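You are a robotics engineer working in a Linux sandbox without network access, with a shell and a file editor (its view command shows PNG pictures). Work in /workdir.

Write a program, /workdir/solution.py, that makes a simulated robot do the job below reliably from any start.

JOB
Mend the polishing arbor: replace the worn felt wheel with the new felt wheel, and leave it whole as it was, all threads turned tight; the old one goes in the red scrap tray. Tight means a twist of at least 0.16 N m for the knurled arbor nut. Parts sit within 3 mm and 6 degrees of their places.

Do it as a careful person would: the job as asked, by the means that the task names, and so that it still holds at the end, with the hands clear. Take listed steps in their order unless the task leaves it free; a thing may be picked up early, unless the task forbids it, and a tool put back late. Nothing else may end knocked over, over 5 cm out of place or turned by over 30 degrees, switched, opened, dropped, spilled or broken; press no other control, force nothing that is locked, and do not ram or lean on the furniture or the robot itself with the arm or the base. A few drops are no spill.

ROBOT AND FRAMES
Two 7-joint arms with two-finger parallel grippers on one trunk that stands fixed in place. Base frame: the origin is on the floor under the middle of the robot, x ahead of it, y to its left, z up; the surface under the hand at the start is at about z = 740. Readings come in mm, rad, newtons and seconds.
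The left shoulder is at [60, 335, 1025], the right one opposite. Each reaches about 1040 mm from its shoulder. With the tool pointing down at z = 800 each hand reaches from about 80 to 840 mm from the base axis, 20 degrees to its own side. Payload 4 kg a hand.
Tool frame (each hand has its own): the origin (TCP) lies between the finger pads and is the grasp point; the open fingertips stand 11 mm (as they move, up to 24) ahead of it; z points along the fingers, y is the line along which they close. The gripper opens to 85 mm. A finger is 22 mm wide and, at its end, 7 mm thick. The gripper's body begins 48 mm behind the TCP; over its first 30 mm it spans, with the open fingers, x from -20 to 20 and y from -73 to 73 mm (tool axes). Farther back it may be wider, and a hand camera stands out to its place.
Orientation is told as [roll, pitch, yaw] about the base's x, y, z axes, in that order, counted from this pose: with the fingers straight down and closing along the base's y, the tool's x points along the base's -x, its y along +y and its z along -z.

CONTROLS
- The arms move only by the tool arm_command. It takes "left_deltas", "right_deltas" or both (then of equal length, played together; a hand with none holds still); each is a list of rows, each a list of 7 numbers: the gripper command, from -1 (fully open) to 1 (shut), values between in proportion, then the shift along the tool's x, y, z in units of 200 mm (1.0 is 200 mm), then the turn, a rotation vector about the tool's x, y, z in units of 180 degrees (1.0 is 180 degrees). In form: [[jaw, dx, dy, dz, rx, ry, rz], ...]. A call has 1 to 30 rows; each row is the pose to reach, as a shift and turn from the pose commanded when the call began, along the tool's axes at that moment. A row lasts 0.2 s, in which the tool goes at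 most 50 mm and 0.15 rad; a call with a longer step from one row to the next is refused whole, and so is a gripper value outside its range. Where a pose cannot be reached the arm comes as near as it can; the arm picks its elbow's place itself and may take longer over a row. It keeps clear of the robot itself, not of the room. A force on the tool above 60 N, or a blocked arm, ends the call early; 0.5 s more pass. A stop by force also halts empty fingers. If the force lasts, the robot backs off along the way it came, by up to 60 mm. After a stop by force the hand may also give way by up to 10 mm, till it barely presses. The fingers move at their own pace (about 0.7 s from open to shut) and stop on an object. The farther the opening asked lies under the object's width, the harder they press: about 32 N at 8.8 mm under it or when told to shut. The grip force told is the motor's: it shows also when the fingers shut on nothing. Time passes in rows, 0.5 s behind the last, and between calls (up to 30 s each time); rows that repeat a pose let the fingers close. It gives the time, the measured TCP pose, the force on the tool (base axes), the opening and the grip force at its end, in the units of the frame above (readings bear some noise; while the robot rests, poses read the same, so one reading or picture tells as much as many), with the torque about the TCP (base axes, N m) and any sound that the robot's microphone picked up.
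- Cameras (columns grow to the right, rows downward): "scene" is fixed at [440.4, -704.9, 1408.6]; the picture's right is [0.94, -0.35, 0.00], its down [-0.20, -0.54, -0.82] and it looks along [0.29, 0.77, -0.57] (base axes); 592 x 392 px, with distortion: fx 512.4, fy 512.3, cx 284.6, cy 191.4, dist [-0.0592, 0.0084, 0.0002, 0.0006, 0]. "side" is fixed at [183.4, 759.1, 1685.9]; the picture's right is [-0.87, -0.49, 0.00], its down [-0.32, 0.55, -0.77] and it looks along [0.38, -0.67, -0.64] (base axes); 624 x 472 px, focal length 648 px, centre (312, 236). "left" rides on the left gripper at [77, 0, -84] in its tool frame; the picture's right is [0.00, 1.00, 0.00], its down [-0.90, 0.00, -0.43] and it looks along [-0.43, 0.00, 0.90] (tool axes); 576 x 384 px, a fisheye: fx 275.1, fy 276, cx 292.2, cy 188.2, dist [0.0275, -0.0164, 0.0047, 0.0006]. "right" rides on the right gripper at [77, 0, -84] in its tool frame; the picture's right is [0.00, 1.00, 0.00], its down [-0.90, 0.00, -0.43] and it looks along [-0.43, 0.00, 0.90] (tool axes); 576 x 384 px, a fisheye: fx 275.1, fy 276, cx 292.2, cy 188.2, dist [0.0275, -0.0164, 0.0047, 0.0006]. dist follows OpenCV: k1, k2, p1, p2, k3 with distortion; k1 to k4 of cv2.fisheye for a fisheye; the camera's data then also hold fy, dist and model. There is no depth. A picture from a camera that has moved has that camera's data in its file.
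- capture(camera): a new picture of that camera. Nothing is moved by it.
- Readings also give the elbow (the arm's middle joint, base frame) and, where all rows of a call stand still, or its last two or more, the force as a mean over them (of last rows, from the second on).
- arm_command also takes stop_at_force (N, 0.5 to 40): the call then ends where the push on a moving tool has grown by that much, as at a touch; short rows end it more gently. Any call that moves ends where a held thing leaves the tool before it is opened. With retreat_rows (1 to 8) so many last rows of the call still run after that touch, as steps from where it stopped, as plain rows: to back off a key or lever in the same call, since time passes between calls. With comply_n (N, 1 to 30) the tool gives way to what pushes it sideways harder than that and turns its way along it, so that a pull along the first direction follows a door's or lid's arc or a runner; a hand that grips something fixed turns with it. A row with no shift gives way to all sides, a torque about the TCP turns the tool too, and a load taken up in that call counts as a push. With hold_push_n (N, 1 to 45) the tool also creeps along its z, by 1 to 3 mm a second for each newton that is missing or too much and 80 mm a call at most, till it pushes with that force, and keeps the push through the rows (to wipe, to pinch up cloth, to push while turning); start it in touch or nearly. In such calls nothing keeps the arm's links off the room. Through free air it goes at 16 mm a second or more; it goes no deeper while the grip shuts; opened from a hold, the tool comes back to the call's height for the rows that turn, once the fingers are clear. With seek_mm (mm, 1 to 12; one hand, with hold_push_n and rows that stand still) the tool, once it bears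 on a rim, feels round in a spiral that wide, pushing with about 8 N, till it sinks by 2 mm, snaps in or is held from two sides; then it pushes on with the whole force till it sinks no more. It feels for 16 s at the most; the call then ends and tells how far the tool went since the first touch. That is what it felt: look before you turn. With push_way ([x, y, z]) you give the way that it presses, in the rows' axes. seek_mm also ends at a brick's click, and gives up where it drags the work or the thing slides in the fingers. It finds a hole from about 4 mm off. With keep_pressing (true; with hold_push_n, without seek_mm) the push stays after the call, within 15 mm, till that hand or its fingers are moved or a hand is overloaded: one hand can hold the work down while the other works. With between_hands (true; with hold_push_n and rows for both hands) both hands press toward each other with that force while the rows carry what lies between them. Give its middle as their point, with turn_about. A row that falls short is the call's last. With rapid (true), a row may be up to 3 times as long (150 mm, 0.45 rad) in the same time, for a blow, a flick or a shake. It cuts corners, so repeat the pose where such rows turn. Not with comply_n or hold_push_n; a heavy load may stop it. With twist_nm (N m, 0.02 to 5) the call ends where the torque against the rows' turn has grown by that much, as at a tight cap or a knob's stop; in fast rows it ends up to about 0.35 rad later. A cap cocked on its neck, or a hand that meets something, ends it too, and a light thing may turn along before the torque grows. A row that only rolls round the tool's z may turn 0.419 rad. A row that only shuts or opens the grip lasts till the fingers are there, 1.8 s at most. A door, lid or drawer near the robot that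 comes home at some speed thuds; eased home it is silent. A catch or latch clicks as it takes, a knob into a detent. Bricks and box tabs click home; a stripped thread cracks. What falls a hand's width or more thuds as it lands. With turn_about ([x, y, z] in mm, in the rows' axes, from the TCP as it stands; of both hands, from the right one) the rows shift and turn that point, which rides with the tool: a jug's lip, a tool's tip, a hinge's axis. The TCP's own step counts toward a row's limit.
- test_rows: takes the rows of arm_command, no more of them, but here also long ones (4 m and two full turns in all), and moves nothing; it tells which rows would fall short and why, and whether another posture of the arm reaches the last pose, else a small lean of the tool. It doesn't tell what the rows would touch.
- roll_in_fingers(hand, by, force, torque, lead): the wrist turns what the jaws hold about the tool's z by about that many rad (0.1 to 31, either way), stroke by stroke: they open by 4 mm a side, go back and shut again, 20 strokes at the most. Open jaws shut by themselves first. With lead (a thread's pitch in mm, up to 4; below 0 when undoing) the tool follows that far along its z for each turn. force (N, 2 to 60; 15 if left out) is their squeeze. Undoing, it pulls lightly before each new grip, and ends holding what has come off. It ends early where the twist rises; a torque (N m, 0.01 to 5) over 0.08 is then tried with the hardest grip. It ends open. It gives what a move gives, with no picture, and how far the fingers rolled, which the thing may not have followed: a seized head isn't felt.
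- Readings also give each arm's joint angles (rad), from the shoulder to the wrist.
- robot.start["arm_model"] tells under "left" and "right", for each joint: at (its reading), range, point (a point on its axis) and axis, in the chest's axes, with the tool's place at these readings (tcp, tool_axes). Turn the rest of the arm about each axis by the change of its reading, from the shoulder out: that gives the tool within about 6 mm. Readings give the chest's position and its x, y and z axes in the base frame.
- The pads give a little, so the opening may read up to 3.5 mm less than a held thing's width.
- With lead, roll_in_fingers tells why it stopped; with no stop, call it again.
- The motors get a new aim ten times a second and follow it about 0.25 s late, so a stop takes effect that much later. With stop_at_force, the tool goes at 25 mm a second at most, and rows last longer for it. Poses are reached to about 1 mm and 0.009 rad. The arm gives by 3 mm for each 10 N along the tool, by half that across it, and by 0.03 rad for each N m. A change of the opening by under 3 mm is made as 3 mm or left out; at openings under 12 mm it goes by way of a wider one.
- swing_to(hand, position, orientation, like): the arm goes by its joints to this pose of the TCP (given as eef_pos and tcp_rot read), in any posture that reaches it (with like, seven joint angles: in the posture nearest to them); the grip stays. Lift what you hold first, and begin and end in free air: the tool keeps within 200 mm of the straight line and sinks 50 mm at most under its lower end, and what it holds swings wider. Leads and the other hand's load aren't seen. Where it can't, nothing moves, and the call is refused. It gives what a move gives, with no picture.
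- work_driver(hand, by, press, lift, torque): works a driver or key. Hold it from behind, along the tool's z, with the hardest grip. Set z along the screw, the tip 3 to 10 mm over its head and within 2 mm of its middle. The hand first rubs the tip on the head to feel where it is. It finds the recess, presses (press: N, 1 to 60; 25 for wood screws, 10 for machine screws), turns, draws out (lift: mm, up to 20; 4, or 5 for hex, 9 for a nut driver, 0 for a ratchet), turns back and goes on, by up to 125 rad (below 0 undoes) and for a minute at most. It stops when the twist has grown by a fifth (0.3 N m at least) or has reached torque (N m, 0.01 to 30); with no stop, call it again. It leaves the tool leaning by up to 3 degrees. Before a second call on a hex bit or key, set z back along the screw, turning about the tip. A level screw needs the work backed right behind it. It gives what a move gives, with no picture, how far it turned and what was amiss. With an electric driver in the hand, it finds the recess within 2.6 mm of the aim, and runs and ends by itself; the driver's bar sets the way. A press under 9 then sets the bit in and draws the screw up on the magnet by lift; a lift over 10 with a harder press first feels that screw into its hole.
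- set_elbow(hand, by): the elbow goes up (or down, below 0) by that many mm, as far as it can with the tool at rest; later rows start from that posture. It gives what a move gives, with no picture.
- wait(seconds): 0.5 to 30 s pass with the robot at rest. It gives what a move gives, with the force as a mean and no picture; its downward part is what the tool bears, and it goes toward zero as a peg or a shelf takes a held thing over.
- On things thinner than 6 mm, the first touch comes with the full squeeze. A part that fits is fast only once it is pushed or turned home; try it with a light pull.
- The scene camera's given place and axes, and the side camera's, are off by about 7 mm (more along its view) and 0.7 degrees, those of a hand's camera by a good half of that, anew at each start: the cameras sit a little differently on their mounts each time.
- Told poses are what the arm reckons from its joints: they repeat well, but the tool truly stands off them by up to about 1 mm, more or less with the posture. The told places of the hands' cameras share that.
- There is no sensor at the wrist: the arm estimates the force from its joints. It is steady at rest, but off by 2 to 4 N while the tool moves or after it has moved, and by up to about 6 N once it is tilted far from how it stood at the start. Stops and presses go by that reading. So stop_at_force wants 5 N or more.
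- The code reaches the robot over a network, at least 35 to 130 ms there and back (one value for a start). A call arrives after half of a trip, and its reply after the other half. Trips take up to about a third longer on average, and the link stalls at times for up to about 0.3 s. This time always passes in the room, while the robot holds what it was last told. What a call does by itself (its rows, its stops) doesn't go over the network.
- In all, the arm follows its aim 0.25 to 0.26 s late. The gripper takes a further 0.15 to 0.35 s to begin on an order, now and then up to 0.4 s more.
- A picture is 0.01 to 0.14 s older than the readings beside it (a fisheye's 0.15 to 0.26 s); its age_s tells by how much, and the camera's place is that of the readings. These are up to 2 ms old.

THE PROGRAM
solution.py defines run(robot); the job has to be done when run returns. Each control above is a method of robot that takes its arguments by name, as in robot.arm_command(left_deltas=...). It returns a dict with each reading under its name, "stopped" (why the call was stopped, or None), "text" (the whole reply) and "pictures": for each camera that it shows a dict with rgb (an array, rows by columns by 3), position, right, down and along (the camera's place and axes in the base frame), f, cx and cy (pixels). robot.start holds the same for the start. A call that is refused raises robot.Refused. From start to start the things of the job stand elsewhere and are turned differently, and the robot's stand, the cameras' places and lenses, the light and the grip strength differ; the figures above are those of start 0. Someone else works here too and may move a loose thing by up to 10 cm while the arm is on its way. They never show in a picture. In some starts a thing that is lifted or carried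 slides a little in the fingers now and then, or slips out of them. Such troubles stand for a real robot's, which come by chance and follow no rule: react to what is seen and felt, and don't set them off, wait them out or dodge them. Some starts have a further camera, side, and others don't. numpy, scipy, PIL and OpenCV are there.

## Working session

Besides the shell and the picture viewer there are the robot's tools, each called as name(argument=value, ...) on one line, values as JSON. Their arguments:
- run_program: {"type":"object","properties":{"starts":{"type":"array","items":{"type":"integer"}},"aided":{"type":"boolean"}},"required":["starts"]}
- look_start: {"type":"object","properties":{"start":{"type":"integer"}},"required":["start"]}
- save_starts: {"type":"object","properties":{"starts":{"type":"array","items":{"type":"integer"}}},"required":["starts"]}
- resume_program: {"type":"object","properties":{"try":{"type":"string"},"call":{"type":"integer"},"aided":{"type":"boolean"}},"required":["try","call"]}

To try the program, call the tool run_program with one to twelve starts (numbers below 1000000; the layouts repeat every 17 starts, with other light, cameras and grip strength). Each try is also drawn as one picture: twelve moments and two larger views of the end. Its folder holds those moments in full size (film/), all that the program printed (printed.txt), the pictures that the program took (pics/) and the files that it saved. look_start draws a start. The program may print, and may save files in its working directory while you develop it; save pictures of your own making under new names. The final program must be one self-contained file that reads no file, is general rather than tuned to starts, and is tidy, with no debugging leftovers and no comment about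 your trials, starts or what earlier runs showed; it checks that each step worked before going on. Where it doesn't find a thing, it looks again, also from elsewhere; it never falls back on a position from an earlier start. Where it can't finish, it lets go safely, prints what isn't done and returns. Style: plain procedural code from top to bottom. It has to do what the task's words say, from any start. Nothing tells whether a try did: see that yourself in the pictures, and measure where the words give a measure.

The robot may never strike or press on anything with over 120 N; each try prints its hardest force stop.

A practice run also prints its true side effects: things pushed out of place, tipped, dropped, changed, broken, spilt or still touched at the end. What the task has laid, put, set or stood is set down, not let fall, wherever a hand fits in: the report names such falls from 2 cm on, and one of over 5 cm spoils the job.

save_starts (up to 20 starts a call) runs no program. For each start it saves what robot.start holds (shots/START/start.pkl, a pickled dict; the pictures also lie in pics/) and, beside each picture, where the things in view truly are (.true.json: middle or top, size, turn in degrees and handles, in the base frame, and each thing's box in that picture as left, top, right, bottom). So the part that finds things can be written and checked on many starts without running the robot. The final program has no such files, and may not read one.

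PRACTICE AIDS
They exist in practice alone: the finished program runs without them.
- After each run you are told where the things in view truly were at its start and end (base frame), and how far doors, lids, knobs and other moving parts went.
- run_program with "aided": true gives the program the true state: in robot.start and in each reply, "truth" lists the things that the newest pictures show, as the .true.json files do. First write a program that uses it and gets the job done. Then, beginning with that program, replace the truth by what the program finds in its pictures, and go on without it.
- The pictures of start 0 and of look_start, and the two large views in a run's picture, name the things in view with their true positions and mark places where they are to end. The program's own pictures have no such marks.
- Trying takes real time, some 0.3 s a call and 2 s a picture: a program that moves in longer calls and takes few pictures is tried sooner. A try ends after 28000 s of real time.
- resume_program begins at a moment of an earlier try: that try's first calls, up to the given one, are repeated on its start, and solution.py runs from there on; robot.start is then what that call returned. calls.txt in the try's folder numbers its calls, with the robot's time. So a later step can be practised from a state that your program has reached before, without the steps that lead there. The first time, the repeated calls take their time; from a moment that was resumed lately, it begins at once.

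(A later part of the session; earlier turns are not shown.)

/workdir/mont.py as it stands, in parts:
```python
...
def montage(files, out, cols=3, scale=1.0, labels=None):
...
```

View /workdir/v/a.png

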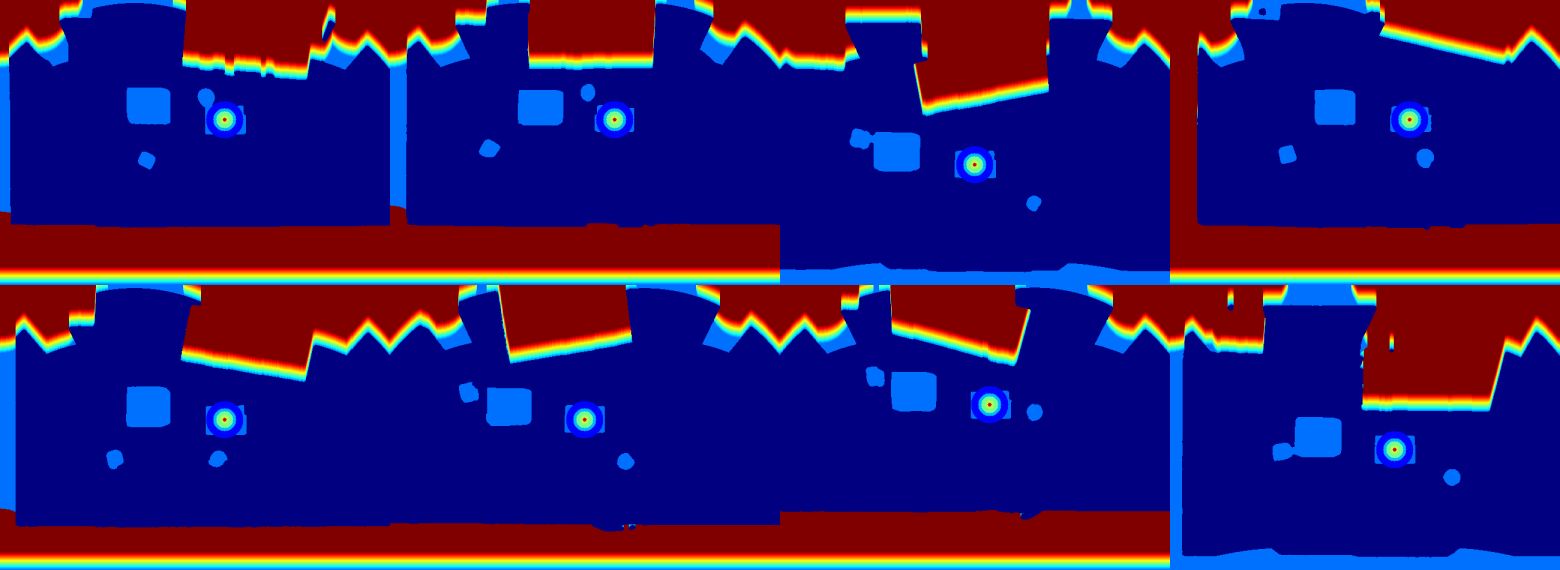

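```bash
cd /workdir; ls; ls runs; cat src/a_vision.py
```

```text
__pycache__
dev.py
mont.py
pics
runs
shots
solution.py
src
start0
t0.py
t1.py
t2.py
t3.py
t4.py
t5.py
v
002_start1
003_start1
004_start1
005_start1
006_start1
007_start17
007_start20
007_start22
007_start25
007_start26
007_start30
007_start32
007_start33
"""Mends the polishing arbor: swaps the worn felt wheel for the new one and tightens the nut again."""

import cv2
import numpy as np
from scipy.optimize import least_squares
from scipy.spatial.transform import Rotation

# ---------------------------------------------------------------- measures (mm, rad, N, N m)

TABLE = 740.0
SPINDLE_TOP = TABLE + 145
TRAY_FLOOR = TABLE + 4
TRAY_RIM = TABLE + 30
TRAVEL = TABLE + 185            # with the TCP this high, what it holds passes over the arbor
OVERVIEW = TABLE + 320          # with the TCP this high, the hand passes over the leaflet
PITCH = 1.5
THREAD_LENGTH = 9.0

# Width, thickness, the radii of the top face's rim and bore, and the height of the underside on the arbor.
PARTS = {
    "nut": dict(width=34, thick=17, rings=(16.5, 5.25), seat=TABLE + 131),
    "flange": dict(width=40, thick=9, rings=(20.0, 6.0), seat=TABLE + 121.5),
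    "cotton wheel": dict(width=56, thick=14, rings=(28.0, 6.0), seat=TABLE + 107),
    "spacer": dict(width=30, thick=10, rings=(15.0, 6.0), seat=TABLE + 97),
    "worn wheel": dict(width=56, thick=14, rings=(28.0, 6.0), seat=TABLE + 83),
    "new wheel": dict(width=56, thick=14, rings=(28.0, 6.0), seat=TABLE + 83),
}
# Radius and top of what stays on the arbor: spindle, lower spacer, sisal wheel, bearing block, base plate.
ARBOR_SHAPE = ((6, SPINDLE_TOP), (15, TABLE + 83), (28, TABLE + 73), (38, TABLE + 42), (62, TABLE + 12))

SIDE = {"left": 1, "right": -1}
SHOULDER = {hand: np.array([60.0, 335.0 * side, 1025.0]) for hand, side in SIDE.items()}
ARM_REACH = 731.0               # shoulder to wrist
HAND_LENGTH = 310.0             # wrist to TCP
FULL_OPENING = 85.0
TIP_GAP = 2.0                   # the fingertips stay this far above a part's underside
CAMERA_PLACE = np.array([77.0, 0.0, -84.5])
CAMERA_AXES = np.array([[0, 1, 0], [-0.903, 0, -0.4297], [-0.4297, 0, 0.903]])

CELL = 2.0                      # the map of the bench
MAP_X = np.arange(150, 1100, CELL)
MAP_Y = np.arange(-650, 650, CELL)
UP = np.array([0.0, 0.0, 1.0])


class Stuck(Exception):
    """The job cannot go on."""


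# ---------------------------------------------------------------- pictures

def make_view(picture, position, mount):
    """A picture with its camera's pose, put right by the mount's error (shift and turn in the camera's axes)."""
    axes = np.array([picture["right"], picture["down"], picture["along"]], float)
    return dict(picture, told=np.array(position, float), position=position + mount[:3] @ axes,
                axes=Rotation.from_rotvec(mount[3:]).as_matrix().T @ axes)


def project(view, points):
    """Pixels of base-frame points; what lies behind the camera falls outside the picture."""
    q = (np.asarray(points, float) - view["position"]) @ view["axes"].T
    side = np.maximum(np.hypot(q[..., 0], q[..., 1]), 1e-9)
    angle = np.arctan2(side, q[..., 2])
    k = view.get("dist", np.zeros(5))
    if view.get("model") == "fisheye":
        a2 = angle ** 2
        out, limit = angle * (1 + a2 * (k[0] + a2 * (k[1] + a2 * (k[2] + a2 * k[3])))), 1.08
    else:
        t = np.tan(np.minimum(angle, 1.0))
        out, limit = t * (1 + k[0] * t ** 2 + k[1] * t ** 4), 0.95
    u = view["cx"] + view["f"] * out * q[..., 0] / side
    v = view["cy"] + view.get("fy", view["f"]) * out * q[..., 1] / side
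    return np.where((angle < limit)[..., None], np.stack([u, v], -1), -100.0)


def colours(view, points):
    """Colours at a 2-D array of base-frame points, and which of the points are in the picture."""
    pixels = project(view, points).astype(np.float32)
    rows, cols = view["rgb"].shape[:2]
    inside = ((pixels >= 0) & (pixels <= [cols - 1, rows - 1])).all(-1)
    rgb = cv2.remap(view["rgb"].astype(np.float32), pixels, None, cv2.INTER_CUBIC, borderMode=cv2.BORDER_REPLICATE)
    return np.clip(rgb, 0, 255), inside


def level_grid(xs, ys, z):
    x, y = np.meshgrid(xs, ys, indexing="ij")
    return np.stack([x, y, np.full(x.shape, float(z))], -1)


def along_sight(view, points, z):
    """Where the lines of sight to the points cross the height z."""
    rays = np.asarray(points, float) - view["position"]
    return view["position"] + rays * ((z - view["position"][2]) / rays[..., 2:])


def mat_colour(view):
    """The colour that the bench's green mat has in this picture."""
    rgb = view["rgb"][::4, ::4].reshape(-1, 3).astype(float)
    green = (rgb[:, 1] > 1.3 * rgb[:, 0]) & (rgb[:, 1] > 1.08 * rgb[:, 2]) & (rgb[:, 1] > 70)
    return np.median(rgb[green], axis=0) if green.sum() > 50 else np.array([70.0, 155.0, 125.0])


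def is_mat(rgb, mat):
    r, g, b = np.moveaxis(rgb, -1, 0)
    hue = (g - b) / np.maximum(g - r, 1) - (mat[1] - mat[2]) / (mat[1] - mat[0])
    depth = (g - r) / (g + 8)
    return (hue > -0.14) & (hue < 0.4) & (((depth > 0.33) & (g > 0.33 * mat[1])) | ((depth > 0.12) & (g > 0.7 * mat[1])))


def is_yellow(rgb):
    r, g, b = np.moveaxis(rgb, -1, 0)
    return (r > 60) & (g > 0.72 * r) & (g < 1.1 * r) & (b < 0.65 * g)


def is_red(rgb):
    r, g, b = np.moveaxis(rgb, -1, 0)
    return (r > 60) & (g < 0.6 * r) & (b < 0.6 * r) & (b > 0.7 * g - 6)


def ring_spots(view, near, reach, z, radii):
    """Places within reach of near where level circles of these radii show round one middle at height z, best first."""
    step = 0.5 if reach <= 40 else 1.0
    span = np.arange(-reach - max(radii) - 4, reach + max(radii) + 4, step)
    grid = level_grid(near[0] + span, near[1] + span, z)
    rgb, inside = colours(view, grid)
    rgb = cv2.GaussianBlur(np.sqrt(rgb), (0, 0), 0.7 / step)
    gx, gy = np.gradient(rgb, step, axis=(0, 1))
    xx, yy, xy = (gx * gx).sum(-1), (gy * gy).sum(-1), (gx * gy).sum(-1)
    weight = inside / (xx + yy + 0.15)
    size = int((max(radii) + 3) / step)
    kx, ky = np.mgrid[-size:size + 1, -size:size + 1] * step
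    bands = [np.exp(-0.5 * ((np.hypot(kx, ky) - radius) / 0.8) ** 2) for radius in radii]
    band, twice = np.mean([b / b.sum() for b in bands], axis=0), 2 * np.arctan2(ky, kx)
    score = (cv2.filter2D((xx - yy) * weight, -1, band * np.cos(twice), borderType=cv2.BORDER_CONSTANT)
             + cv2.filter2D(2 * xy * weight, -1, band * np.sin(twice), borderType=cv2.BORDER_CONSTANT))
    score[np.linalg.norm(grid[..., :2] - np.asarray(near)[:2], axis=-1) > reach] = 0
    peaks = (score == cv2.dilate(score, np.ones((int(9 / step), int(9 / step))))) & (score > 0.25)
    return list(grid[peaks][np.argsort(-score[peaks])][:8])


def fit_rings(view, centre, radii):
    """Fits level circles round one middle to the colour edges near them.

    Gives the middle, the radii and the share of each circle that shows."""
    count = 72
    turn = np.tile(np.linspace(0, 2 * np.pi, count, endpoint=False), len(radii))
    spokes = np.stack([np.cos(turn), np.sin(turn), 0 * turn], -1)
    design = np.column_stack([spokes[:, :2], np.repeat(np.eye(len(radii)), count, axis=0)])
    centre, radii = np.array(centre, float), np.array(radii, float)
    pixel = np.linalg.norm(centre - view["position"]) / view["f"]
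    for width in (1.2, 0.8, 0.6, 0.6):
        offsets = np.linspace(-1, 1, 33) * (width + 1.8 * pixel)
        rgb, inside = colours(view, centre + spokes[:, None] * (np.repeat(radii, count)[:, None] + offsets)[..., None])
        rgb = cv2.GaussianBlur(rgb, (7, 1), 1.5, sigmaY=0.01)
        slope = np.linalg.norm(np.gradient(rgb, offsets, axis=1), axis=-1) * pixel
        best = np.argmax(slope * np.exp(-0.5 * (offsets / (width + pixel)) ** 2), axis=1)
        around = np.abs(offsets - offsets[best][:, None]) < 1.2 * pixel
        peak = (slope * around).max(1)
        weights = around * np.maximum(slope - 0.6 * peak[:, None], 1e-6)
        edge = (weights * offsets).sum(1) / weights.sum(1)
        trust = np.clip(inside.all(1) * (peak - 4) / 12, 1e-3, 1)
        change = np.zeros(design.shape[1])
        for scale in (3, 2, 1, 0.6, 0.5, 0.5):
            w = np.sqrt(trust) / (1 + ((edge - design @ change) / (scale * pixel)) ** 2)
            change = np.linalg.lstsq(design * w[:, None], edge * w, rcond=None)[0]
        centre[:2] += change[:2]
        radii += change[2:]
    shown = (np.abs(edge - design @ change) < 0.8 * pixel + 0.1) & (trust > 0.2)
    return centre, radii, shown.reshape(len(radii), count).mean(1)


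def ring_colours(view, centre, inner, outer):
    """Colours on a level ring round the centre."""
    turn = np.linspace(0, 2 * np.pi, 48, endpoint=False)
    spokes = np.stack([np.cos(turn), np.sin(turn), 0 * turn], -1)
    rgb, inside = colours(view, centre + spokes[:, None] * np.linspace(inner, outer, 5)[:, None])
    return rgb[inside] if inside.any() else np.zeros((1, 3))


def has_colour_of(view, centre, name):
    rim, bore = PARTS[name]["rings"]
    face = np.median(ring_colours(view, centre, bore + 2, rim - 2), axis=0)
    r, g, b = face
    grey = np.ptp(face) < 0.25 * face.max()
    light = g > min(1.2 * mat_colour(view)[1], 215)
    return {"nut": r > 1.15 * b or min(r, g) > 225, "flange": np.ptp(face) < 0.4 * face.max(),
            "cotton wheel": is_yellow(face), "spacer": b > 1.25 * g and b > 1.25 * r,
            "worn wheel": grey and not light, "new wheel": grey and light}[name]


def spot_part(view, name, near, reach, z):
    """The middle of the part's top face, if that lies level at height z within reach of near."""
    rings = PARTS[name]["rings"]
    for guess in ring_spots(view, near, reach, z, rings):
        centre, radii, shown = fit_rings(view, guess, rings)
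        if (abs(radii[0] / rings[0] - 1) < 0.07 and abs(radii[1] - rings[1]) < 1.3 and shown.min() > 0.5
                and has_colour_of(view, centre, name)):
            return centre
    return None
```

```bash
cd /workdir; cat src/b_motion.py; cat src/c_map.py
```

```text
# ---------------------------------------------------------------- moving a hand
# A hand's angles are [roll, lean, yaw], as tcp_rot reads, with the yaw counted on past half a turn.

def tool_axes(angles):
    return Rotation.from_euler("xyz", angles).as_matrix() @ np.diag([-1.0, 1.0, -1.0])


def pose(job, hand):
    """The hand's measured position and angles."""
    reading = job["reading"]
    angles = np.array(reading[hand + "_tcp_rot"], float)
    by_wrist = SIDE[hand] * (2.5 - reading[hand + "_joint angles"][6])
    angles[2] += 2 * np.pi * np.round((by_wrist - angles[2]) / (2 * np.pi))
    return np.array(reading[hand + "_eef_pos"], float), angles


def tip_ahead(opening):
    """How far the fingertips stand ahead of the TCP; they swing on links 57 mm long."""
    return 57.15 * np.sqrt(1 - (opening / 114.3 - 0.094) ** 2) - 32.9


def stretch(hand, position, angles):
    """The distance from the shoulder to the wrist in this pose."""
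    return np.linalg.norm(position - HAND_LENGTH * tool_axes(angles)[:, 2] - SHOULDER[hand], axis=-1)


def within_reach(hand, position, angles):
    """The position, drawn level toward the shoulder as far as the arm needs."""
    position = np.array(position, float)
    inward = (SHOULDER[hand] - position) * [1, 1, 0]
    for share in np.arange(0, 1, 0.002):
        if stretch(hand, position + share * inward, angles) <= ARM_REACH:
            break
    return position + share * inward


def call(job, control, **arguments):
    """Runs a control and keeps its readings. Gives the reason if it stopped early."""
    job["reading"] = getattr(job["robot"], control)(**arguments)
    return job["reading"]["stopped"]


def play(job, hand, rows, **options):
    jaw = 1 - 2 * job["opening"][hand] / FULL_OPENING
    return call(job, "arm_command", **{hand + "_deltas": [[jaw, *map(float, row)] for row in rows]}, **options)


def move(job, hand, position, angles, pace=35, rest=2, **options):
    """Goes in a straight line, pace mm a row, and stands still for a moment. Gives the reason if it stopped early."""
    while True:
        here, now = pose(job, hand)
        count = int(max(1, np.ceil(np.linalg.norm(position - here) / pace), np.ceil(np.abs(angles - now).sum() / 0.14)))
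        axes = tool_axes(now)
        rows = []
        for share in np.arange(1, min(count, 20) + 1) / count:
            turn = Rotation.from_matrix(axes.T @ tool_axes(now + share * (angles - now))).as_rotvec()
            rows.append([*(share * (position - here) @ axes / 200), *(turn / np.pi)])
        stopped = play(job, hand, rows + rows[-1:] * rest * (count <= 20), **options)
        if stopped or count <= 20:
            return stopped
        if np.linalg.norm(pose(job, hand)[0] - here) < 1 and np.abs(pose(job, hand)[1] - now).sum() < 0.05:
            return "the arm does not follow"


def settle(job, hand, position, angles, tolerance=0.35):
    """Works off what is left between the measured pose and the wanted one."""
    for _ in range(5):
        here, now = pose(job, hand)
        if np.linalg.norm(position - here) < tolerance and np.abs(angles - now).max() < 0.008:
            return
        move(job, hand, position, angles)


def travel(job, hand, position, angles):
    """Goes up, across above the arbor, and down. It ends early if what it carries gets away."""
    if job["active"] != hand:
        stand_back(job, job["active"])
        job["active"] = hand
    here, now = pose(job, hand)
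    position = within_reach(hand, position, angles)
    height = max(TRAVEL, position[2], min(here[2], OVERVIEW))
    legs = [(position, angles)]
    if np.linalg.norm((position - here)[:2]) > 12 or np.abs(angles - now).max() > 0.1:
        legs = [(within_reach(hand, [*here[:2], height], now), now),
                (within_reach(hand, [*position[:2], height], angles), angles)] + legs
        legs = [leg for leg, gap in zip(legs, (height - here[2], height - position[2], np.inf)) if gap > 3]
    for leg in legs:
        if move(job, hand, *leg, rest=2 * (leg is legs[-1])):
            call(job, "wait", seconds=0.5)
            return False
    if np.linalg.norm(pose(job, hand)[0] - position) > 8:
        raise Stuck("the %s arm cannot get to where it is needed" % hand)
    return True


def stand_back(job, hand):
    """Takes the hand up and out to its own side."""
    here, now = pose(job, hand)
    if here[2] < TRAVEL - 3:
        move(job, hand, within_reach(hand, [*here[:2], TRAVEL], now), now, rest=0)
    job["opening"][hand] = FULL_OPENING
    move(job, hand, np.array([380.0, 380.0 * SIDE[hand], OVERVIEW]), np.zeros(3), pace=45)


def set_fingers(job, hand, opening):
    job["opening"][hand] = min(opening, FULL_OPENING)
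    play(job, hand, [[0] * 6] * 3)


def holds(job, hand, name):
    """Whether the fingers press on something as wide as the part."""
    reading = job["reading"]
    return -4.5 < reading[hand + "_opening"] - PARTS[name]["width"] < 2 and reading[hand + "_grasp_force"] > 5


def look(job, hand):
    """A new picture from the hand's camera; it also brings the map up to date."""
    picture = job["robot"].capture(camera=hand)["pictures"][hand]
    here, _ = pose(job, hand)
    axes = np.array([picture["right"], picture["down"], picture["along"]]).T @ CAMERA_AXES
    view = make_view(picture, here + axes @ CAMERA_PLACE, job["mount"][hand])
    view.update(tcp=here, tool=axes)
    update_map(job, view)
    return view


def calibrate(job, hand, name, centre, lowest):
    """Finds how the camera sits on the hand, from pictures of a part at a known height. Gives the part's middle."""
    sightings = []
    set_fingers(job, hand, FULL_OPENING)
    for yaw, ahead, outward, above in ((0, -30, 30, 50), (0, -15, -20, 20), (0, 0, 0, 0), (1.0, 0, 20, 15),
                                       (1.6, 0, 0, 0), (2.4, -40, 10, 5), (3.1, 0, 0, 0), (3.1, -40, 20, 50),
                                       (1.6, -30, 40, 10), (0, 0, 0, 0)):
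        angles = np.array([0, 0, SIDE[hand] * yaw])
        place = [centre[0] + ahead, centre[1] + SIDE[hand] * outward, lowest + above]
        move(job, hand, within_reach(hand, place, angles), angles)
        view = look(job, hand)
        seen = spot_part(view, name, centre, 30, centre[2])
        if seen is not None:
            sightings.append((view, project(view, seen)))

    def misfit(x):
        pixels = [project(make_view(view, view["told"], x[:6]), [*x[6:], centre[2]]) - pixel for view, pixel in sightings]
        return np.concatenate([np.ravel(pixels) / 0.5, x[:3] / 4, x[3:6] / 0.007])

    if len(sightings) < 7:
        return None
    best = least_squares(misfit, [*np.zeros(6), *centre[:2]], x_scale=[1, 1, 1, 0.003, 0.003, 0.003, 1, 1], loss="soft_l1")
    if np.median(np.abs(best.fun[:-6])) > 1.5:
        return None
    job["mount"][hand] = best.x[:6]
    job["calibrated"].add(hand)
    return np.array([*best.x[6:], centre[2]])


# ---------------------------------------------------------------- the map of the bench

def disc(radius):
    size = 2 * int(radius / CELL) + 1
    return cv2.getStructuringElement(cv2.MORPH_ELLIPSE, (size, size))


def cells_near(centre, radius):
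    return np.hypot(MAP_X[:, None] - centre[0], MAP_Y[None, :] - centre[1]) <= radius


def at_cells(layer, points):
    i = np.clip(np.round((points[..., 0] - MAP_X[0]) / CELL).astype(int), 0, len(MAP_X) - 1)
    j = np.clip(np.round((points[..., 1] - MAP_Y[0]) / CELL).astype(int), 0, len(MAP_Y) - 1)
    return layer[..., i, j]


def update_map(job, view):
    """Frees the cells where the mat shows, and blocks those on which a thing is seen from well above."""
    grid = level_grid(MAP_X, MAP_Y, TABLE)
    rgb, inside = colours(view, grid)
    rgb = cv2.GaussianBlur(rgb, (0, 0), 0.8)
    mat = mat_colour(view)
    slant = np.linalg.norm((grid - view["position"])[..., :2], axis=-1) / (view["position"][2] - TABLE)
    bare = is_mat(rgb, mat)
    job["free"] |= cv2.morphologyEx((bare & inside & (slant < 1.4)).astype(np.uint8), cv2.MORPH_OPEN, disc(4)) > 0

    rays = (grid - view["position"]) @ view["tool"]
    past_hand = CAMERA_PLACE[0] + rays[..., 0] / rays[..., 2] * (25 - CAMERA_PLACE[2]) > 37
    thing = inside & ~bare & past_hand & (slant < 0.6) & (rgb.max(-1) > 0.45 * mat[1])
    if job["arbor"] is not None:
        for z in np.arange(TABLE + 20, TABLE + 160, 15):
            thing &= np.linalg.norm(along_sight(view, grid, z)[..., :2] - job["arbor"], axis=-1) > 38
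    job["free"] &= cv2.morphologyEx(thing.astype(np.uint8), cv2.MORPH_OPEN, disc(4)) == 0


def obstacle_heights(job):
    """How high things stand on each cell. Small ones count as high as the tray, large ones rise like the leaflet."""
    blocked = cv2.morphologyEx((~job["free"]).astype(np.uint8), cv2.MORPH_CLOSE, disc(6))
    large = cv2.morphologyEx(blocked, cv2.MORPH_OPEN, disc(75))
    large = (cv2.dilate(large, disc(35)) & blocked) > 0
    depth = np.zeros(large.shape)
    for i in range(1, len(MAP_X)):
        depth[i] = (depth[i - 1] + CELL) * large[i]
    heights = np.where(blocked > 0, TRAY_RIM + np.minimum(2.2 * depth, 250), 0.0)
    heights[cells_near(job["arbor"], 62)] = 0
    stack = [(PARTS[name]["width"] / 2, PARTS[name]["seat"] + PARTS[name]["thick"]) for name in job["mounted"]]
    for radius, top in (*ARBOR_SHAPE, *stack):
        cells = cells_near(job["arbor"], radius)
        heights[cells] = np.maximum(heights[cells], top)
    return heights


def room_maps(heights):
    """For each 10 mm of height above the table: how far each cell is from whatever reaches up there."""
    return np.array([CELL * cv2.distanceTransform((heights < z - 4).astype(np.uint8), cv2.DIST_L2, 5)
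                     for z in TABLE + np.arange(0, 300, 10)])


def hand_outline(opening):
    """Points on the undersides of the fingers, the gripper's body and its cameras (tool axes)."""
    half, tip = opening / 2, tip_ahead(opening)
    boxes = [(-11, 11, half, half + 9, tip + 4), (-12, 12, half, half + 16, tip - 20),
             (-14, 14, half - 5, half + 31, tip - 36), (-20, 20, 0, 73, -46), (-40, 40, 0, 30, -68),
             (-60, -40, 0, 18, -72), (40, 105, 0, 16, -78), (-47, 88, 0, 47, -122)]
    return np.array([(x, side * y, z) for x0, x1, y0, y1, z in boxes for side in (-1, 1)
                     for x in np.linspace(x0, x1, int((x1 - x0) / 8) + 2)
                     for y in np.linspace(y0, y1, int((y1 - y0) / 8) + 2)])


def clearance(rooms, outline, position, angles):
    points = position + outline @ tool_axes(angles).T
    layer = np.clip((points[:, 2] - TABLE) // 10, 0, len(rooms) - 1).astype(int)
    return at_cells(rooms, points)[layer, np.arange(len(points))].min()


def grip_place(name, underside, angles):
    """Where the TCP goes to take the part whose underside's middle is given."""
    part = PARTS[name]
    touch = underside + UP * (TIP_GAP + 11 * abs(np.sin(angles[1])))
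    forward = tool_axes(angles)[:, 2]
    return touch - forward * tip_ahead(part["width"]) - (forward * [1, 1, 0]) * part["thick"] / 3


def plan_grip(job, name, underside, upright=False):
    """The hand and angles with which to take a part from the table: clear of all, and as plain as may be."""
    heights = obstacle_heights(job)
    heights[cells_near(underside, PARTS[name]["width"] / 2 + 14) & (heights <= TRAY_RIM)] = 0
    rooms, outline = room_maps(heights), hand_outline(PARTS[name]["width"] + 18)
    options = []
    for hand, side in SIDE.items():
        for yaw in np.arange(0, 4.9, 0.15):
            for lean in (0, -0.15, 0.15, -0.25, 0.25, -0.35, 0.35, -0.45, 0.45):
                angles = np.array([0, lean, side * yaw])
                place = grip_place(name, underside, angles)
                if stretch(hand, np.array([*place[:2], TRAVEL]), angles) < ARM_REACH:
                    room = clearance(rooms, outline, place, angles)
                    cost = (3 * max(0, 16 - room) + 8 * max(0, 6 - room) + yaw + 20 * abs(lean) + 10 * (lean != 0)
                            + 12 * (hand != job["wanted"]))
                    options.append((cost, room, hand, angles))
    if not options:
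        raise Stuck("the %s lies out of reach" % name)
    return min(options, key=lambda option: option[0])[2:]


def plan_parking(job, hand, name, next_hand):
    """A bare place on the table that this hand can put the part on and next_hand can take it from."""
    here, angles = pose(job, hand)
    rooms, outline = room_maps(obstacle_heights(job)), hand_outline(PARTS[name]["width"] + 18)
    spots = level_grid(MAP_X[::8], MAP_Y[::8], TABLE).reshape(-1, 3)
    spots = spots[(at_cells(rooms[1], spots) > 68) & (spots[:, 0] > 330)
                  & (stretch(hand, spots + UP * (TRAVEL - TABLE), angles) < ARM_REACH - 25)
                  & (stretch(next_hand, spots + UP * (TRAVEL - TABLE), np.zeros(3)) < ARM_REACH - 25)]
    for spot in spots[np.argsort(np.linalg.norm(spots[:, :2] - here[:2], axis=1))]:
        if all(clearance(rooms, outline, grip_place(name, spot, a), a) > 25 for a in (angles, np.zeros(3))):
            return spot
    raise Stuck("there is no room to put the %s down" % name)


def find_tray(view):
    """The tray's middle and the yaw of its long sides, if the picture shows all of it."""
    rgb, inside = colours(view, level_grid(MAP_X, MAP_Y, TRAY_RIM))
    red = cv2.morphologyEx((is_red(rgb) & inside).astype(np.uint8), cv2.MORPH_OPEN, disc(4))
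    for outline in cv2.findContours(red, cv2.RETR_EXTERNAL, cv2.CHAIN_APPROX_SIMPLE)[0]:
        (j, i), sides, turn = cv2.minAreaRect(outline)
        short, long = np.sort(sides) * CELL
        if 112 < short < 140 and 142 < long < 170 and cv2.contourArea(outline) * CELL ** 2 > 0.7 * short * long:
            yaw = np.radians(90 - turn if sides[0] > sides[1] else -turn)
            return np.array([MAP_X[0] + i * CELL, MAP_Y[0] + j * CELL, TRAY_FLOOR]), yaw
    return None
```

```bash
cd /workdir; cat dev.py mont.py t5.py; cat solution.py
```

```text
import numpy as np, os
from scipy.spatial.transform import Rotation as Rot
R0=np.diag([-1.,1,-1])
def rot(rpy): return Rot.from_euler('xyz',rpy).as_matrix()@R0
def tip(w):
    return 24-57.15*(0.9956-np.sqrt(1-(-0.094+w/114.3)**2))
def jaw(w): return float(np.clip(1-2*w/85,-1,1))
class Hand:
    def __init__(s,robot,side):
        s.r=robot; s.side=side; s.last=robot.start
        s.sync(robot.start); s.jaw=-1
    def sync(s,r):
        s.last=r; s.p=np.array(r[s.side+'_eef_pos'],float); s.R=rot(r[s.side+'_tcp_rot'])
    def show(s,tag=''):
        r=s.last; k=s.side
        print(tag,r['t'],r[k+'_eef_pos'],r[k+'_tcp_rot'],'F',r[k+'_contact_force'],'T',r[k+'_torque'],'o',r[k+'_opening'],r[k+'_grasp_force'],r['stopped'])
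    def move(s,p,R=None,jaw=None,step=40,hold=0,**kw):
        p=np.array(p,float); R=s.R if R is None else R
        if jaw is not None: s.jaw=jaw
        d=s.R.T@(p-s.p); w=Rot.from_matrix(s.R.T@R).as_rotvec()
        n=int(max(1,np.ceil(np.linalg.norm(d)/step),np.ceil(np.linalg.norm(w)/0.13)))
        rows=[[s.jaw,*(d*k/n/200),*(w*k/n/np.pi)] for k in range(1,n+1)]
        rows+=[rows[-1]]*hold
        s.last=s.r.arm_command(**{s.side+'_deltas':rows},**kw)
        s.p=p; s.R=R
        if s.last['stopped']: s.sync(s.last)
        s.show('move %s'%np.round(p,1))
        return s.last
    def grip(s,w):
        return s.move(s.p,jaw=jaw(w),hold=1)
def brief(r):
    return '\n'.join(l for l in r['text'].split('\n') if not l.startswith(('left_','chest','right_joint a','right_elbow')))
def truth(r):
    for t in r['truth']: print('     ',t['name'],t.get('centre'),t['yaw'],t.get('tilt'),t['size'])
def truth(r,names=('cotton','flange','nut','spacer','felt')):
    print('     ',' | '.join('%s %s y%s t%s'%(t['name'],t.get('centre'),t['yaw'],t.get('tilt'))+(' '+str(t['size']) if 'spacer' in t['name'] else '') for t in r['truth'] if any(n in t['name'] for n in names)))
def where(r,name,zmax=2000,zmin=0):
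    c=[t for t in r['truth'] if name in t['name'] and 'centre' in t and zmin<t['centre'][2]<zmax]
    return np.array(c[0]['centre']) if c else None
import pickle
class Rec:
    def __init__(s,robot): s.r=robot; s.start=robot.start; s.Refused=robot.Refused; s.log=[('start',{},robot.start)]
    def __getattr__(s,n):
        def f(**kw):
            r=getattr(s.r,n)(**kw); s.log.append((n,kw,r)); return r
        return f
    def save(s): pickle.dump(s.log,open('log.pkl','wb'))
def goto(robot,last,side,p,R,jaw=-1,hold=2):
    p0=np.array(last[side+'_eef_pos']); Rn=rot(last[side+'_tcp_rot'])
    d=Rn.T@(np.array(p)-p0); w=Rot.from_matrix(Rn.T@R).as_rotvec()
    n=int(max(1,np.ceil(np.linalg.norm(d)/40),np.ceil(np.linalg.norm(w)/0.13)))
    rows=[[jaw,*(d*k/n/200),*(w*k/n/np.pi)] for k in range(1,n+1)]
    rows+=[rows[-1]]*hold
    return robot.arm_command(**{side+'_deltas':rows})
import sys, cv2, numpy as np
def montage(files, out, cols=3, scale=1.0, labels=None):
    ims=[cv2.imread(f) if isinstance(f,str) else f for f in files]
    h=max(i.shape[0] for i in ims); w=max(i.shape[1] for i in ims)
    rows=(len(ims)+cols-1)//cols
    M=np.zeros((rows*h,cols*w,3),np.uint8)
    for k,i in enumerate(ims):
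        i=i.copy()
        if labels: cv2.putText(i,str(labels[k]),(5,20),0,0.6,(0,255,255),2)
        M[k//cols*h:k//cols*h+i.shape[0],k%cols*w:k%cols*w+i.shape[1]]=i
    if scale!=1: M=cv2.resize(M,None,fx=scale,fy=scale,interpolation=cv2.INTER_AREA if scale<1 else cv2.INTER_CUBIC)
    cv2.imwrite(out,M)
import pickle, glob, sys, time
for f in ('a_vision','b_motion','c_map'): exec(open(f'src/{f}.py').read())
from mont import montage
np.set_printoptions(precision=2,suppress=True,linewidth=200)
ims=[]
for s in (17,20,22,25,26,30,32,33):
    L=pickle.load(open(f'runs/007_start{s}/log.pkl','rb'))
    T={t['name']:t for t in L[0][2]['truth']}
    a=np.array(T['knurled arbor nut']['centre']); w=np.array(T['new felt wheel']['centre'])
    job=dict(free=np.zeros((len(MAP_X),len(MAP_Y)),bool),arbor=None,mounted=[],wanted='right')
    t0=time.time(); out=[]
    for i,(n,k,r) in enumerate(L):
        if n!='capture': continue
        hand=k['camera']; p=r['pictures'][hand]; here=np.array(L[i-1][2][hand+'_eef_pos'])
        axes = np.array([p["right"], p["down"], p["along"]]).T @ CAMERA_AXES
        v=make_view(p,here+axes@CAMERA_PLACE,np.zeros(6)); v.update(tcp=here,tool=axes)
        update_map(job,v)
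        if i>=9: job['arbor']=a[:2]
        if i<11:
            tr=find_tray(v); c=spot_part(v,'new wheel',v['position'],300,754)
            out.append((None if tr is None else (np.round(tr[0][:2]-T['red scrap tray']['top'][:2]),round(np.degrees(tr[1]))), None if c is None else np.round(c[:2]-w[:2])))
    print(s,round(time.time()-t0,1),str(out).replace('array','').replace('np.float64',''))
    t0=time.time(); print('   ',plan_grip(job,'new wheel',np.array([*w[:2],740])),round(time.time()-t0,1))
    H=obstacle_heights(job)
    ims.append(cv2.applyColorMap(np.clip((H-730)*1.5,0,255).astype(np.uint8)[::-1,::-1].copy(),cv2.COLORMAP_JET))
montage(ims,'v/a.png',4,scale=0.6)
import sys; sys.path.insert(0,'/workdir')
from dev import *
def run(robot):
    robot=Rec(robot); r=robot.start
    T={t['name']:t for t in robot.start['truth']}
    a=np.array(T['knurled arbor nut']['centre'])
    for side,sg in (('left',1),('right',-1)):
        r=goto(robot,r,side,[400,sg*260,1080],rot([0,0,0])); robot.capture(camera=side)
    for side,sg in (('left',1),('right',-1)):
        r=goto(robot,r,side,[600,sg*200,1060],rot([0,0,0])); robot.capture(camera=side)
        if side=='left': r=goto(robot,r,side,[360,400,1080],rot([0,0,0]))
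    def view(dx,dy,z,yaw):
        nonlocal r
        r=goto(robot,r,'right',[a[0]+dx,a[1]+dy,z],rot([0,0,yaw])); robot.capture(camera='right')
        print(dx,dy,z,yaw,np.round(np.array(r['right_eef_pos'])-[a[0]+dx,a[1]+dy,z],1),r['right_tcp_rot'],r['right_joint angles'],r['stopped'])
    view(-30,-30,960,0); view(0,0,912,0); view(0,-50,915,0); view(-20,40,915,0); view(0,-20,930,-1.0)
    view(0,0,912,-1.57); view(-40,-10,915,-2.4); view(0,0,912,-3.14); view(-40,-20,960,-3.14); view(0,0,912,-1.57);view(0,0,912,0)
    robot.save()
```

View /workdir/start0/pics/000_scene.png

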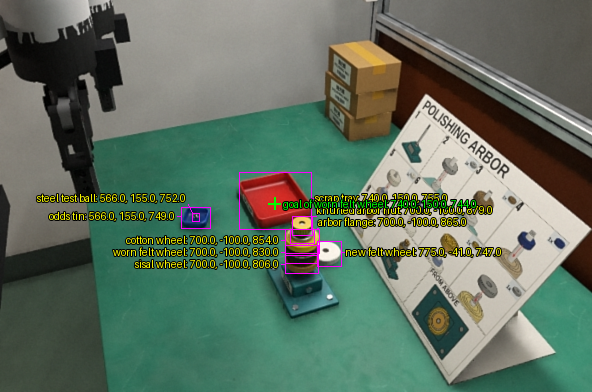

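```bash
cd /workdir; python -c "
import pickle
L=pickle.load(open('runs/007_start17/log.pkl','rb'))
s=L[0][2]
print(s.keys())
for t in s['truth']: print(t)
print({k:(v if k!='rgb' else v.shape) for k,v in s['pictures']['scene'].items()})
print({k:(v if k!='rgb' else v.shape) for k,v in s['pictures']['right'].items()})
print(L[1][2].keys()); print(L[1][2]['text'])
print(L[2][2].keys()); print(L[2][2]['text'])
"; ls runs/004_start1/pics runs/005_start1/pics; cat runs/004_start1/calls.txt | cut -c1-150 | head -80
```

```text
dict_keys(['stopped', 'text', 't', 'left_eef_pos', 'left_tcp_rot', 'left_contact_force', 'left_torque', 'left_opening', 'left_grasp_force', 'left_joint angles', 'left_elbow', 'right_eef_pos', 'right_tcp_rot', 'right_contact_force', 'right_torque', 'right_opening', 'right_grasp_force', 'right_joint angles', 'right_elbow', 'chest position', 'chest axes', 'truth', 'pictures', 'arm_model'])
{'name': 'sisal wheel', 'centre': [700.0, -100.0, 806.0], 'size': [56.0, 56.0, 14.0], 'yaw': -90.0, 'tilt': 0, 'foot_top_z': [799.0, 813.0]}
{'name': 'new felt wheel', 'centre': [775.0, -41.0, 747.0], 'size': [56.0, 56.0, 14.0], 'yaw': 0.0, 'tilt': 0, 'foot_top_z': [740.0, 754.0]}
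{'name': 'cotton wheel', 'centre': [700.0, -100.0, 854.0], 'size': [56.0, 56.0, 14.0], 'yaw': -90.0, 'tilt': 0, 'foot_top_z': [847.0, 861.0]}
{'name': 'arbor flange', 'centre': [700.0, -100.0, 865.0], 'size': [40.0, 40.0, 9.0], 'yaw': -90.0, 'tilt': 0, 'foot_top_z': [861.0, 870.0]}
{'name': 'knurled arbor nut', 'centre': [700.0, -100.0, 879.0], 'size': [34.0, 34.0, 17.0], 'yaw': -90.0, 'tilt': 0, 'foot_top_z': [871.0, 888.0]}
{'name': 'worn felt wheel', 'centre': [700.0, -100.0, 830.0], 'size': [56.0, 56.0, 14.0], 'yaw': -90.0, 'tilt': 0, 'foot_top_z': [823.0, 837.0]}
{'name': 'red scrap tray', 'top': [740.0, 150.0, 744.0], 'size': [136.0, 106.0], 'yaw': -90.0}
{'name': 'steel test ball', 'centre': [566.0, 155.0, 752.0], 'size': [16.0, 16.0, 16.0], 'yaw': -116.0, 'tilt': 0, 'foot_top_z': [744.0, 760.0]}
{'name': 'odds tin', 'centre': [566.0, 155.0, 749.0], 'size': [52.0, 52.0, 18.0], 'yaw': -116.0, 'tilt': 0, 'foot_top_z': [740.0, 758.0]}
{'position': array([ 248.8, -651.3, 1428.1]), 'right': array([ 0.8008, -0.5989,  0.    ]), 'down': array([-0.3226, -0.4313, -0.8426]), 'along': array([ 0.5046,  0.6747, -0.5386]), 'f': 512.4, 'cx': 284.6, 'cy': 191.4, 'fy': 512.3, 'dist': array([-0.0592,  0.0084,  0.0002,  0.0006,  0.    ]), 'model': 'radial', 'age_s': 0.062, 'rgb': (392, 592, 3)}
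{'position': array([ 258.4, -166.8, 1256.6]), 'right': array([ 6.e-04,  1.e+00, -3.e-03]), 'down': array([9.032e-01, 7.000e-04, 4.293e-01]), 'along': array([ 0.4293, -0.003 , -0.9032]), 'f': 275.1, 'cx': 292.2, 'cy': 188.2, 'fy': 276.0, 'dist': array([ 0.0275, -0.0164,  0.0047,  0.0006]), 'model': 'fisheye', 'age_s': 0.213, 'rgb': (384, 576, 3)}
dict_keys(['stopped', 'text', 't', 'left_eef_pos', 'left_tcp_rot', 'left_contact_force', 'left_mean force', 'left_torque', 'left_opening', 'left_grasp_force', 'left_joint angles', 'left_elbow', 'right_eef_pos', 'right_tcp_rot', 'right_contact_force', 'right_mean force', 'right_torque', 'right_opening', 'right_grasp_force', 'right_joint angles', 'right_elbow', "left joints allow a turn about the tool's z of", 'chest position', 'chest axes', 'truth', 'pictures'])
t: 1.8
left_eef_pos: [399.6, 260.2, 1080.0]
left_tcp_rot: [0.0, -0.002, 0.0]
left_contact_force: [-0.4, -0.1, -1.4]
left_mean force: [-0.46, 0.12, -1.42]
left_torque: [-0.12, -0.15, 0.02]
left_opening: 85.1
left_grasp_force: 0.0
left_joint angles: [-0.239, 0.112, -0.492, 1.646, 0.054, 1.396, 2.882]
left_elbow: [101.9, 346.0, 1443.0]
right_eef_pos: [336.6, -167.4, 1171.0]
right_tcp_rot: [-0.002, 0.002, -0.002]
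right_contact_force: [-0.8, -0.3, 1.6]
right_mean force: [-0.81, -0.39, 1.18]
right_torque: [-0.02, -0.09, -0.02]
right_opening: 85.1
right_grasp_force: 0.2
right_joint angles: [0.346, 0.026, -0.188, 1.433, 0.005, 1.684, 2.606]
right_elbow: [71.1, -332.0, 1445.1]
left joints allow a turn about the tool's z of: [0.175, -5.934]
chest position: [0.1, 0.0, 1024.9]
chest axes: [[1.0, 0.0, 0.0], [0.0, 1.0, 0.0], [0.0, 0.0, 1.0]]
dict_keys(['stopped', 'text', 'taken', 'truth', 'pictures'])
taken
runs/004_start1/pics:
027_right.json
027_right.png
030_right.json
030_right.png
032_right.json
032_right.png
034_right.json
034_right.png
038_right.json
038_right.png
041_right.json
041_right.png
044_right.json
044_right.png
046_right.json
046_right.png
049_right.json
049_right.png
051_right.json
051_right.png
055_right.json
055_right.png
058_right.json
058_right.png
061_right.json
061_right.png
063_right.json
063_right.png
066_right.json
066_right.png
068_right.json
068_right.png
072_right.json
072_right.png
075_right.json
075_right.png
078_right.json
078_right.png
081_right.json
081_right.png
083_right.json
083_right.png
085_right.json
085_right.png
089_right.json
089_right.png
092_right.json
092_right.png
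095_right.json
095_right.png

runs/005_start1/pics:
080_right.json
080_right.png
085_right.json
085_right.png
094_right.json
094_right.png
099_right.json
099_right.png
101_right.json
101_right.png
103_right.json
103_right.png
106_right.json
106_right.png
110_right.json
110_right.png
115_right.json
115_right.png
117_right.json
117_right.png
119_right.json
119_right.png
122_right.json
122_right.png
126_right.json
126_right.png
131_right.json
131_right.png
133_right.json
133_right.png
135_right.json
135_right.png
138_right.json
138_right.png
141_right.json
141_right.png
147_right.json
147_right.png
149_right.json
149_right.png
151_right.json
151_right.png
154_right.json
154_right.png
157_right.json
157_right.png
163_right.json
163_right.png
165_right.json
165_right.png
167_right.json
167_right.png
170_right.json
170_right.png
173_right.json
173_right.png
176_right.json
176_right.png
179_right.json
179_right.png
182_right.json
182_right.png
185_right.json
185_right.png
187_right.json
187_right.png
1 2.2 s arm_command
2 4.0 s arm_command
3 4.1 s capture
4 5.9 s arm_command
5 6.0 s capture
6 44.9 s roll_in_fingers
7 45.0 s capture
8 83.5 s roll_in_fingers
9 83.7 s capture
10 122.5 s roll_in_fingers
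11 122.5 s capture
12 161.2 s roll_in_fingers
13 161.3 s capture
14 199.8 s roll_in_fingers
15 199.9 s capture
16 238.7 s roll_in_fingers
17 261.2 s roll_in_fingers
18 261.3 s capture
19 283.8 s roll_in_fingers
20 283.9 s capture
21 284.9 s arm_command
22 285.1 s capture
23 285.9 s arm_command
24 286.0 s capture
25 287.2 s arm_command
26 289.0 s arm_command
27 290.6 s arm_command
28 290.7 s capture
29 292.1 s arm_command
30 293.0 s arm_command
31 293.1 s capture
32 294.7 s arm_command
33 296.4 s arm_command
34 296.5 s capture
35 298.1 s arm_command
36 298.2 s capture
37 299.8 s arm_command
38 299.9 s capture
39 301.8 s arm_command
40 301.9 s capture
41 303.5 s arm_command
42 305.3 s arm_command
43 306.8 s arm_command
44 306.8 s capture
45 308.4 s arm_command
46 309.3 s arm_command
47 309.4 s capture
48 310.9 s arm_command
49 312.7 s arm_command
50 312.8 s capture
51 314.6 s arm_command
52 314.7 s capture
53 316.6 s arm_command
54 316.7 s capture
55 319.0 s arm_command
56 319.1 s capture
57 320.9 s arm_command
58 322.7 s arm_command
59 324.3 s arm_command
60 324.4 s capture
61 325.8 s arm_command
62 326.6 s arm_command
63 326.7 s capture
64 328.1 s arm_command
65 330.7 s arm_command
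66 330.9 s capture
67 333.4 s arm_command
68 333.5 s capture
69 334.9 s arm_command
70 335.1 s capture
71 337.3 s arm_command
72 337.4 s capture
73 338.8 s arm_command
74 340.6 s arm_command
75 342.2 s arm_command
76 342.3 s capture
77 343.9 s arm_command
78 344.9 s arm_command
79 345.0 s capture
80 346.5 s arm_command
```

```bash
cd /workdir; python -c "
from mont import montage
import glob
f=sorted(glob.glob('runs/004_start1/pics/*.png'))
montage(f[:12],'v/a.png',3,0.85,[x[-13:-4] for x in f[:12]])
montage(f[12:24],'v/b.png',3,0.85,[x[-13:-4] for x in f[12:24]])
"
```

```text
(no output)
```

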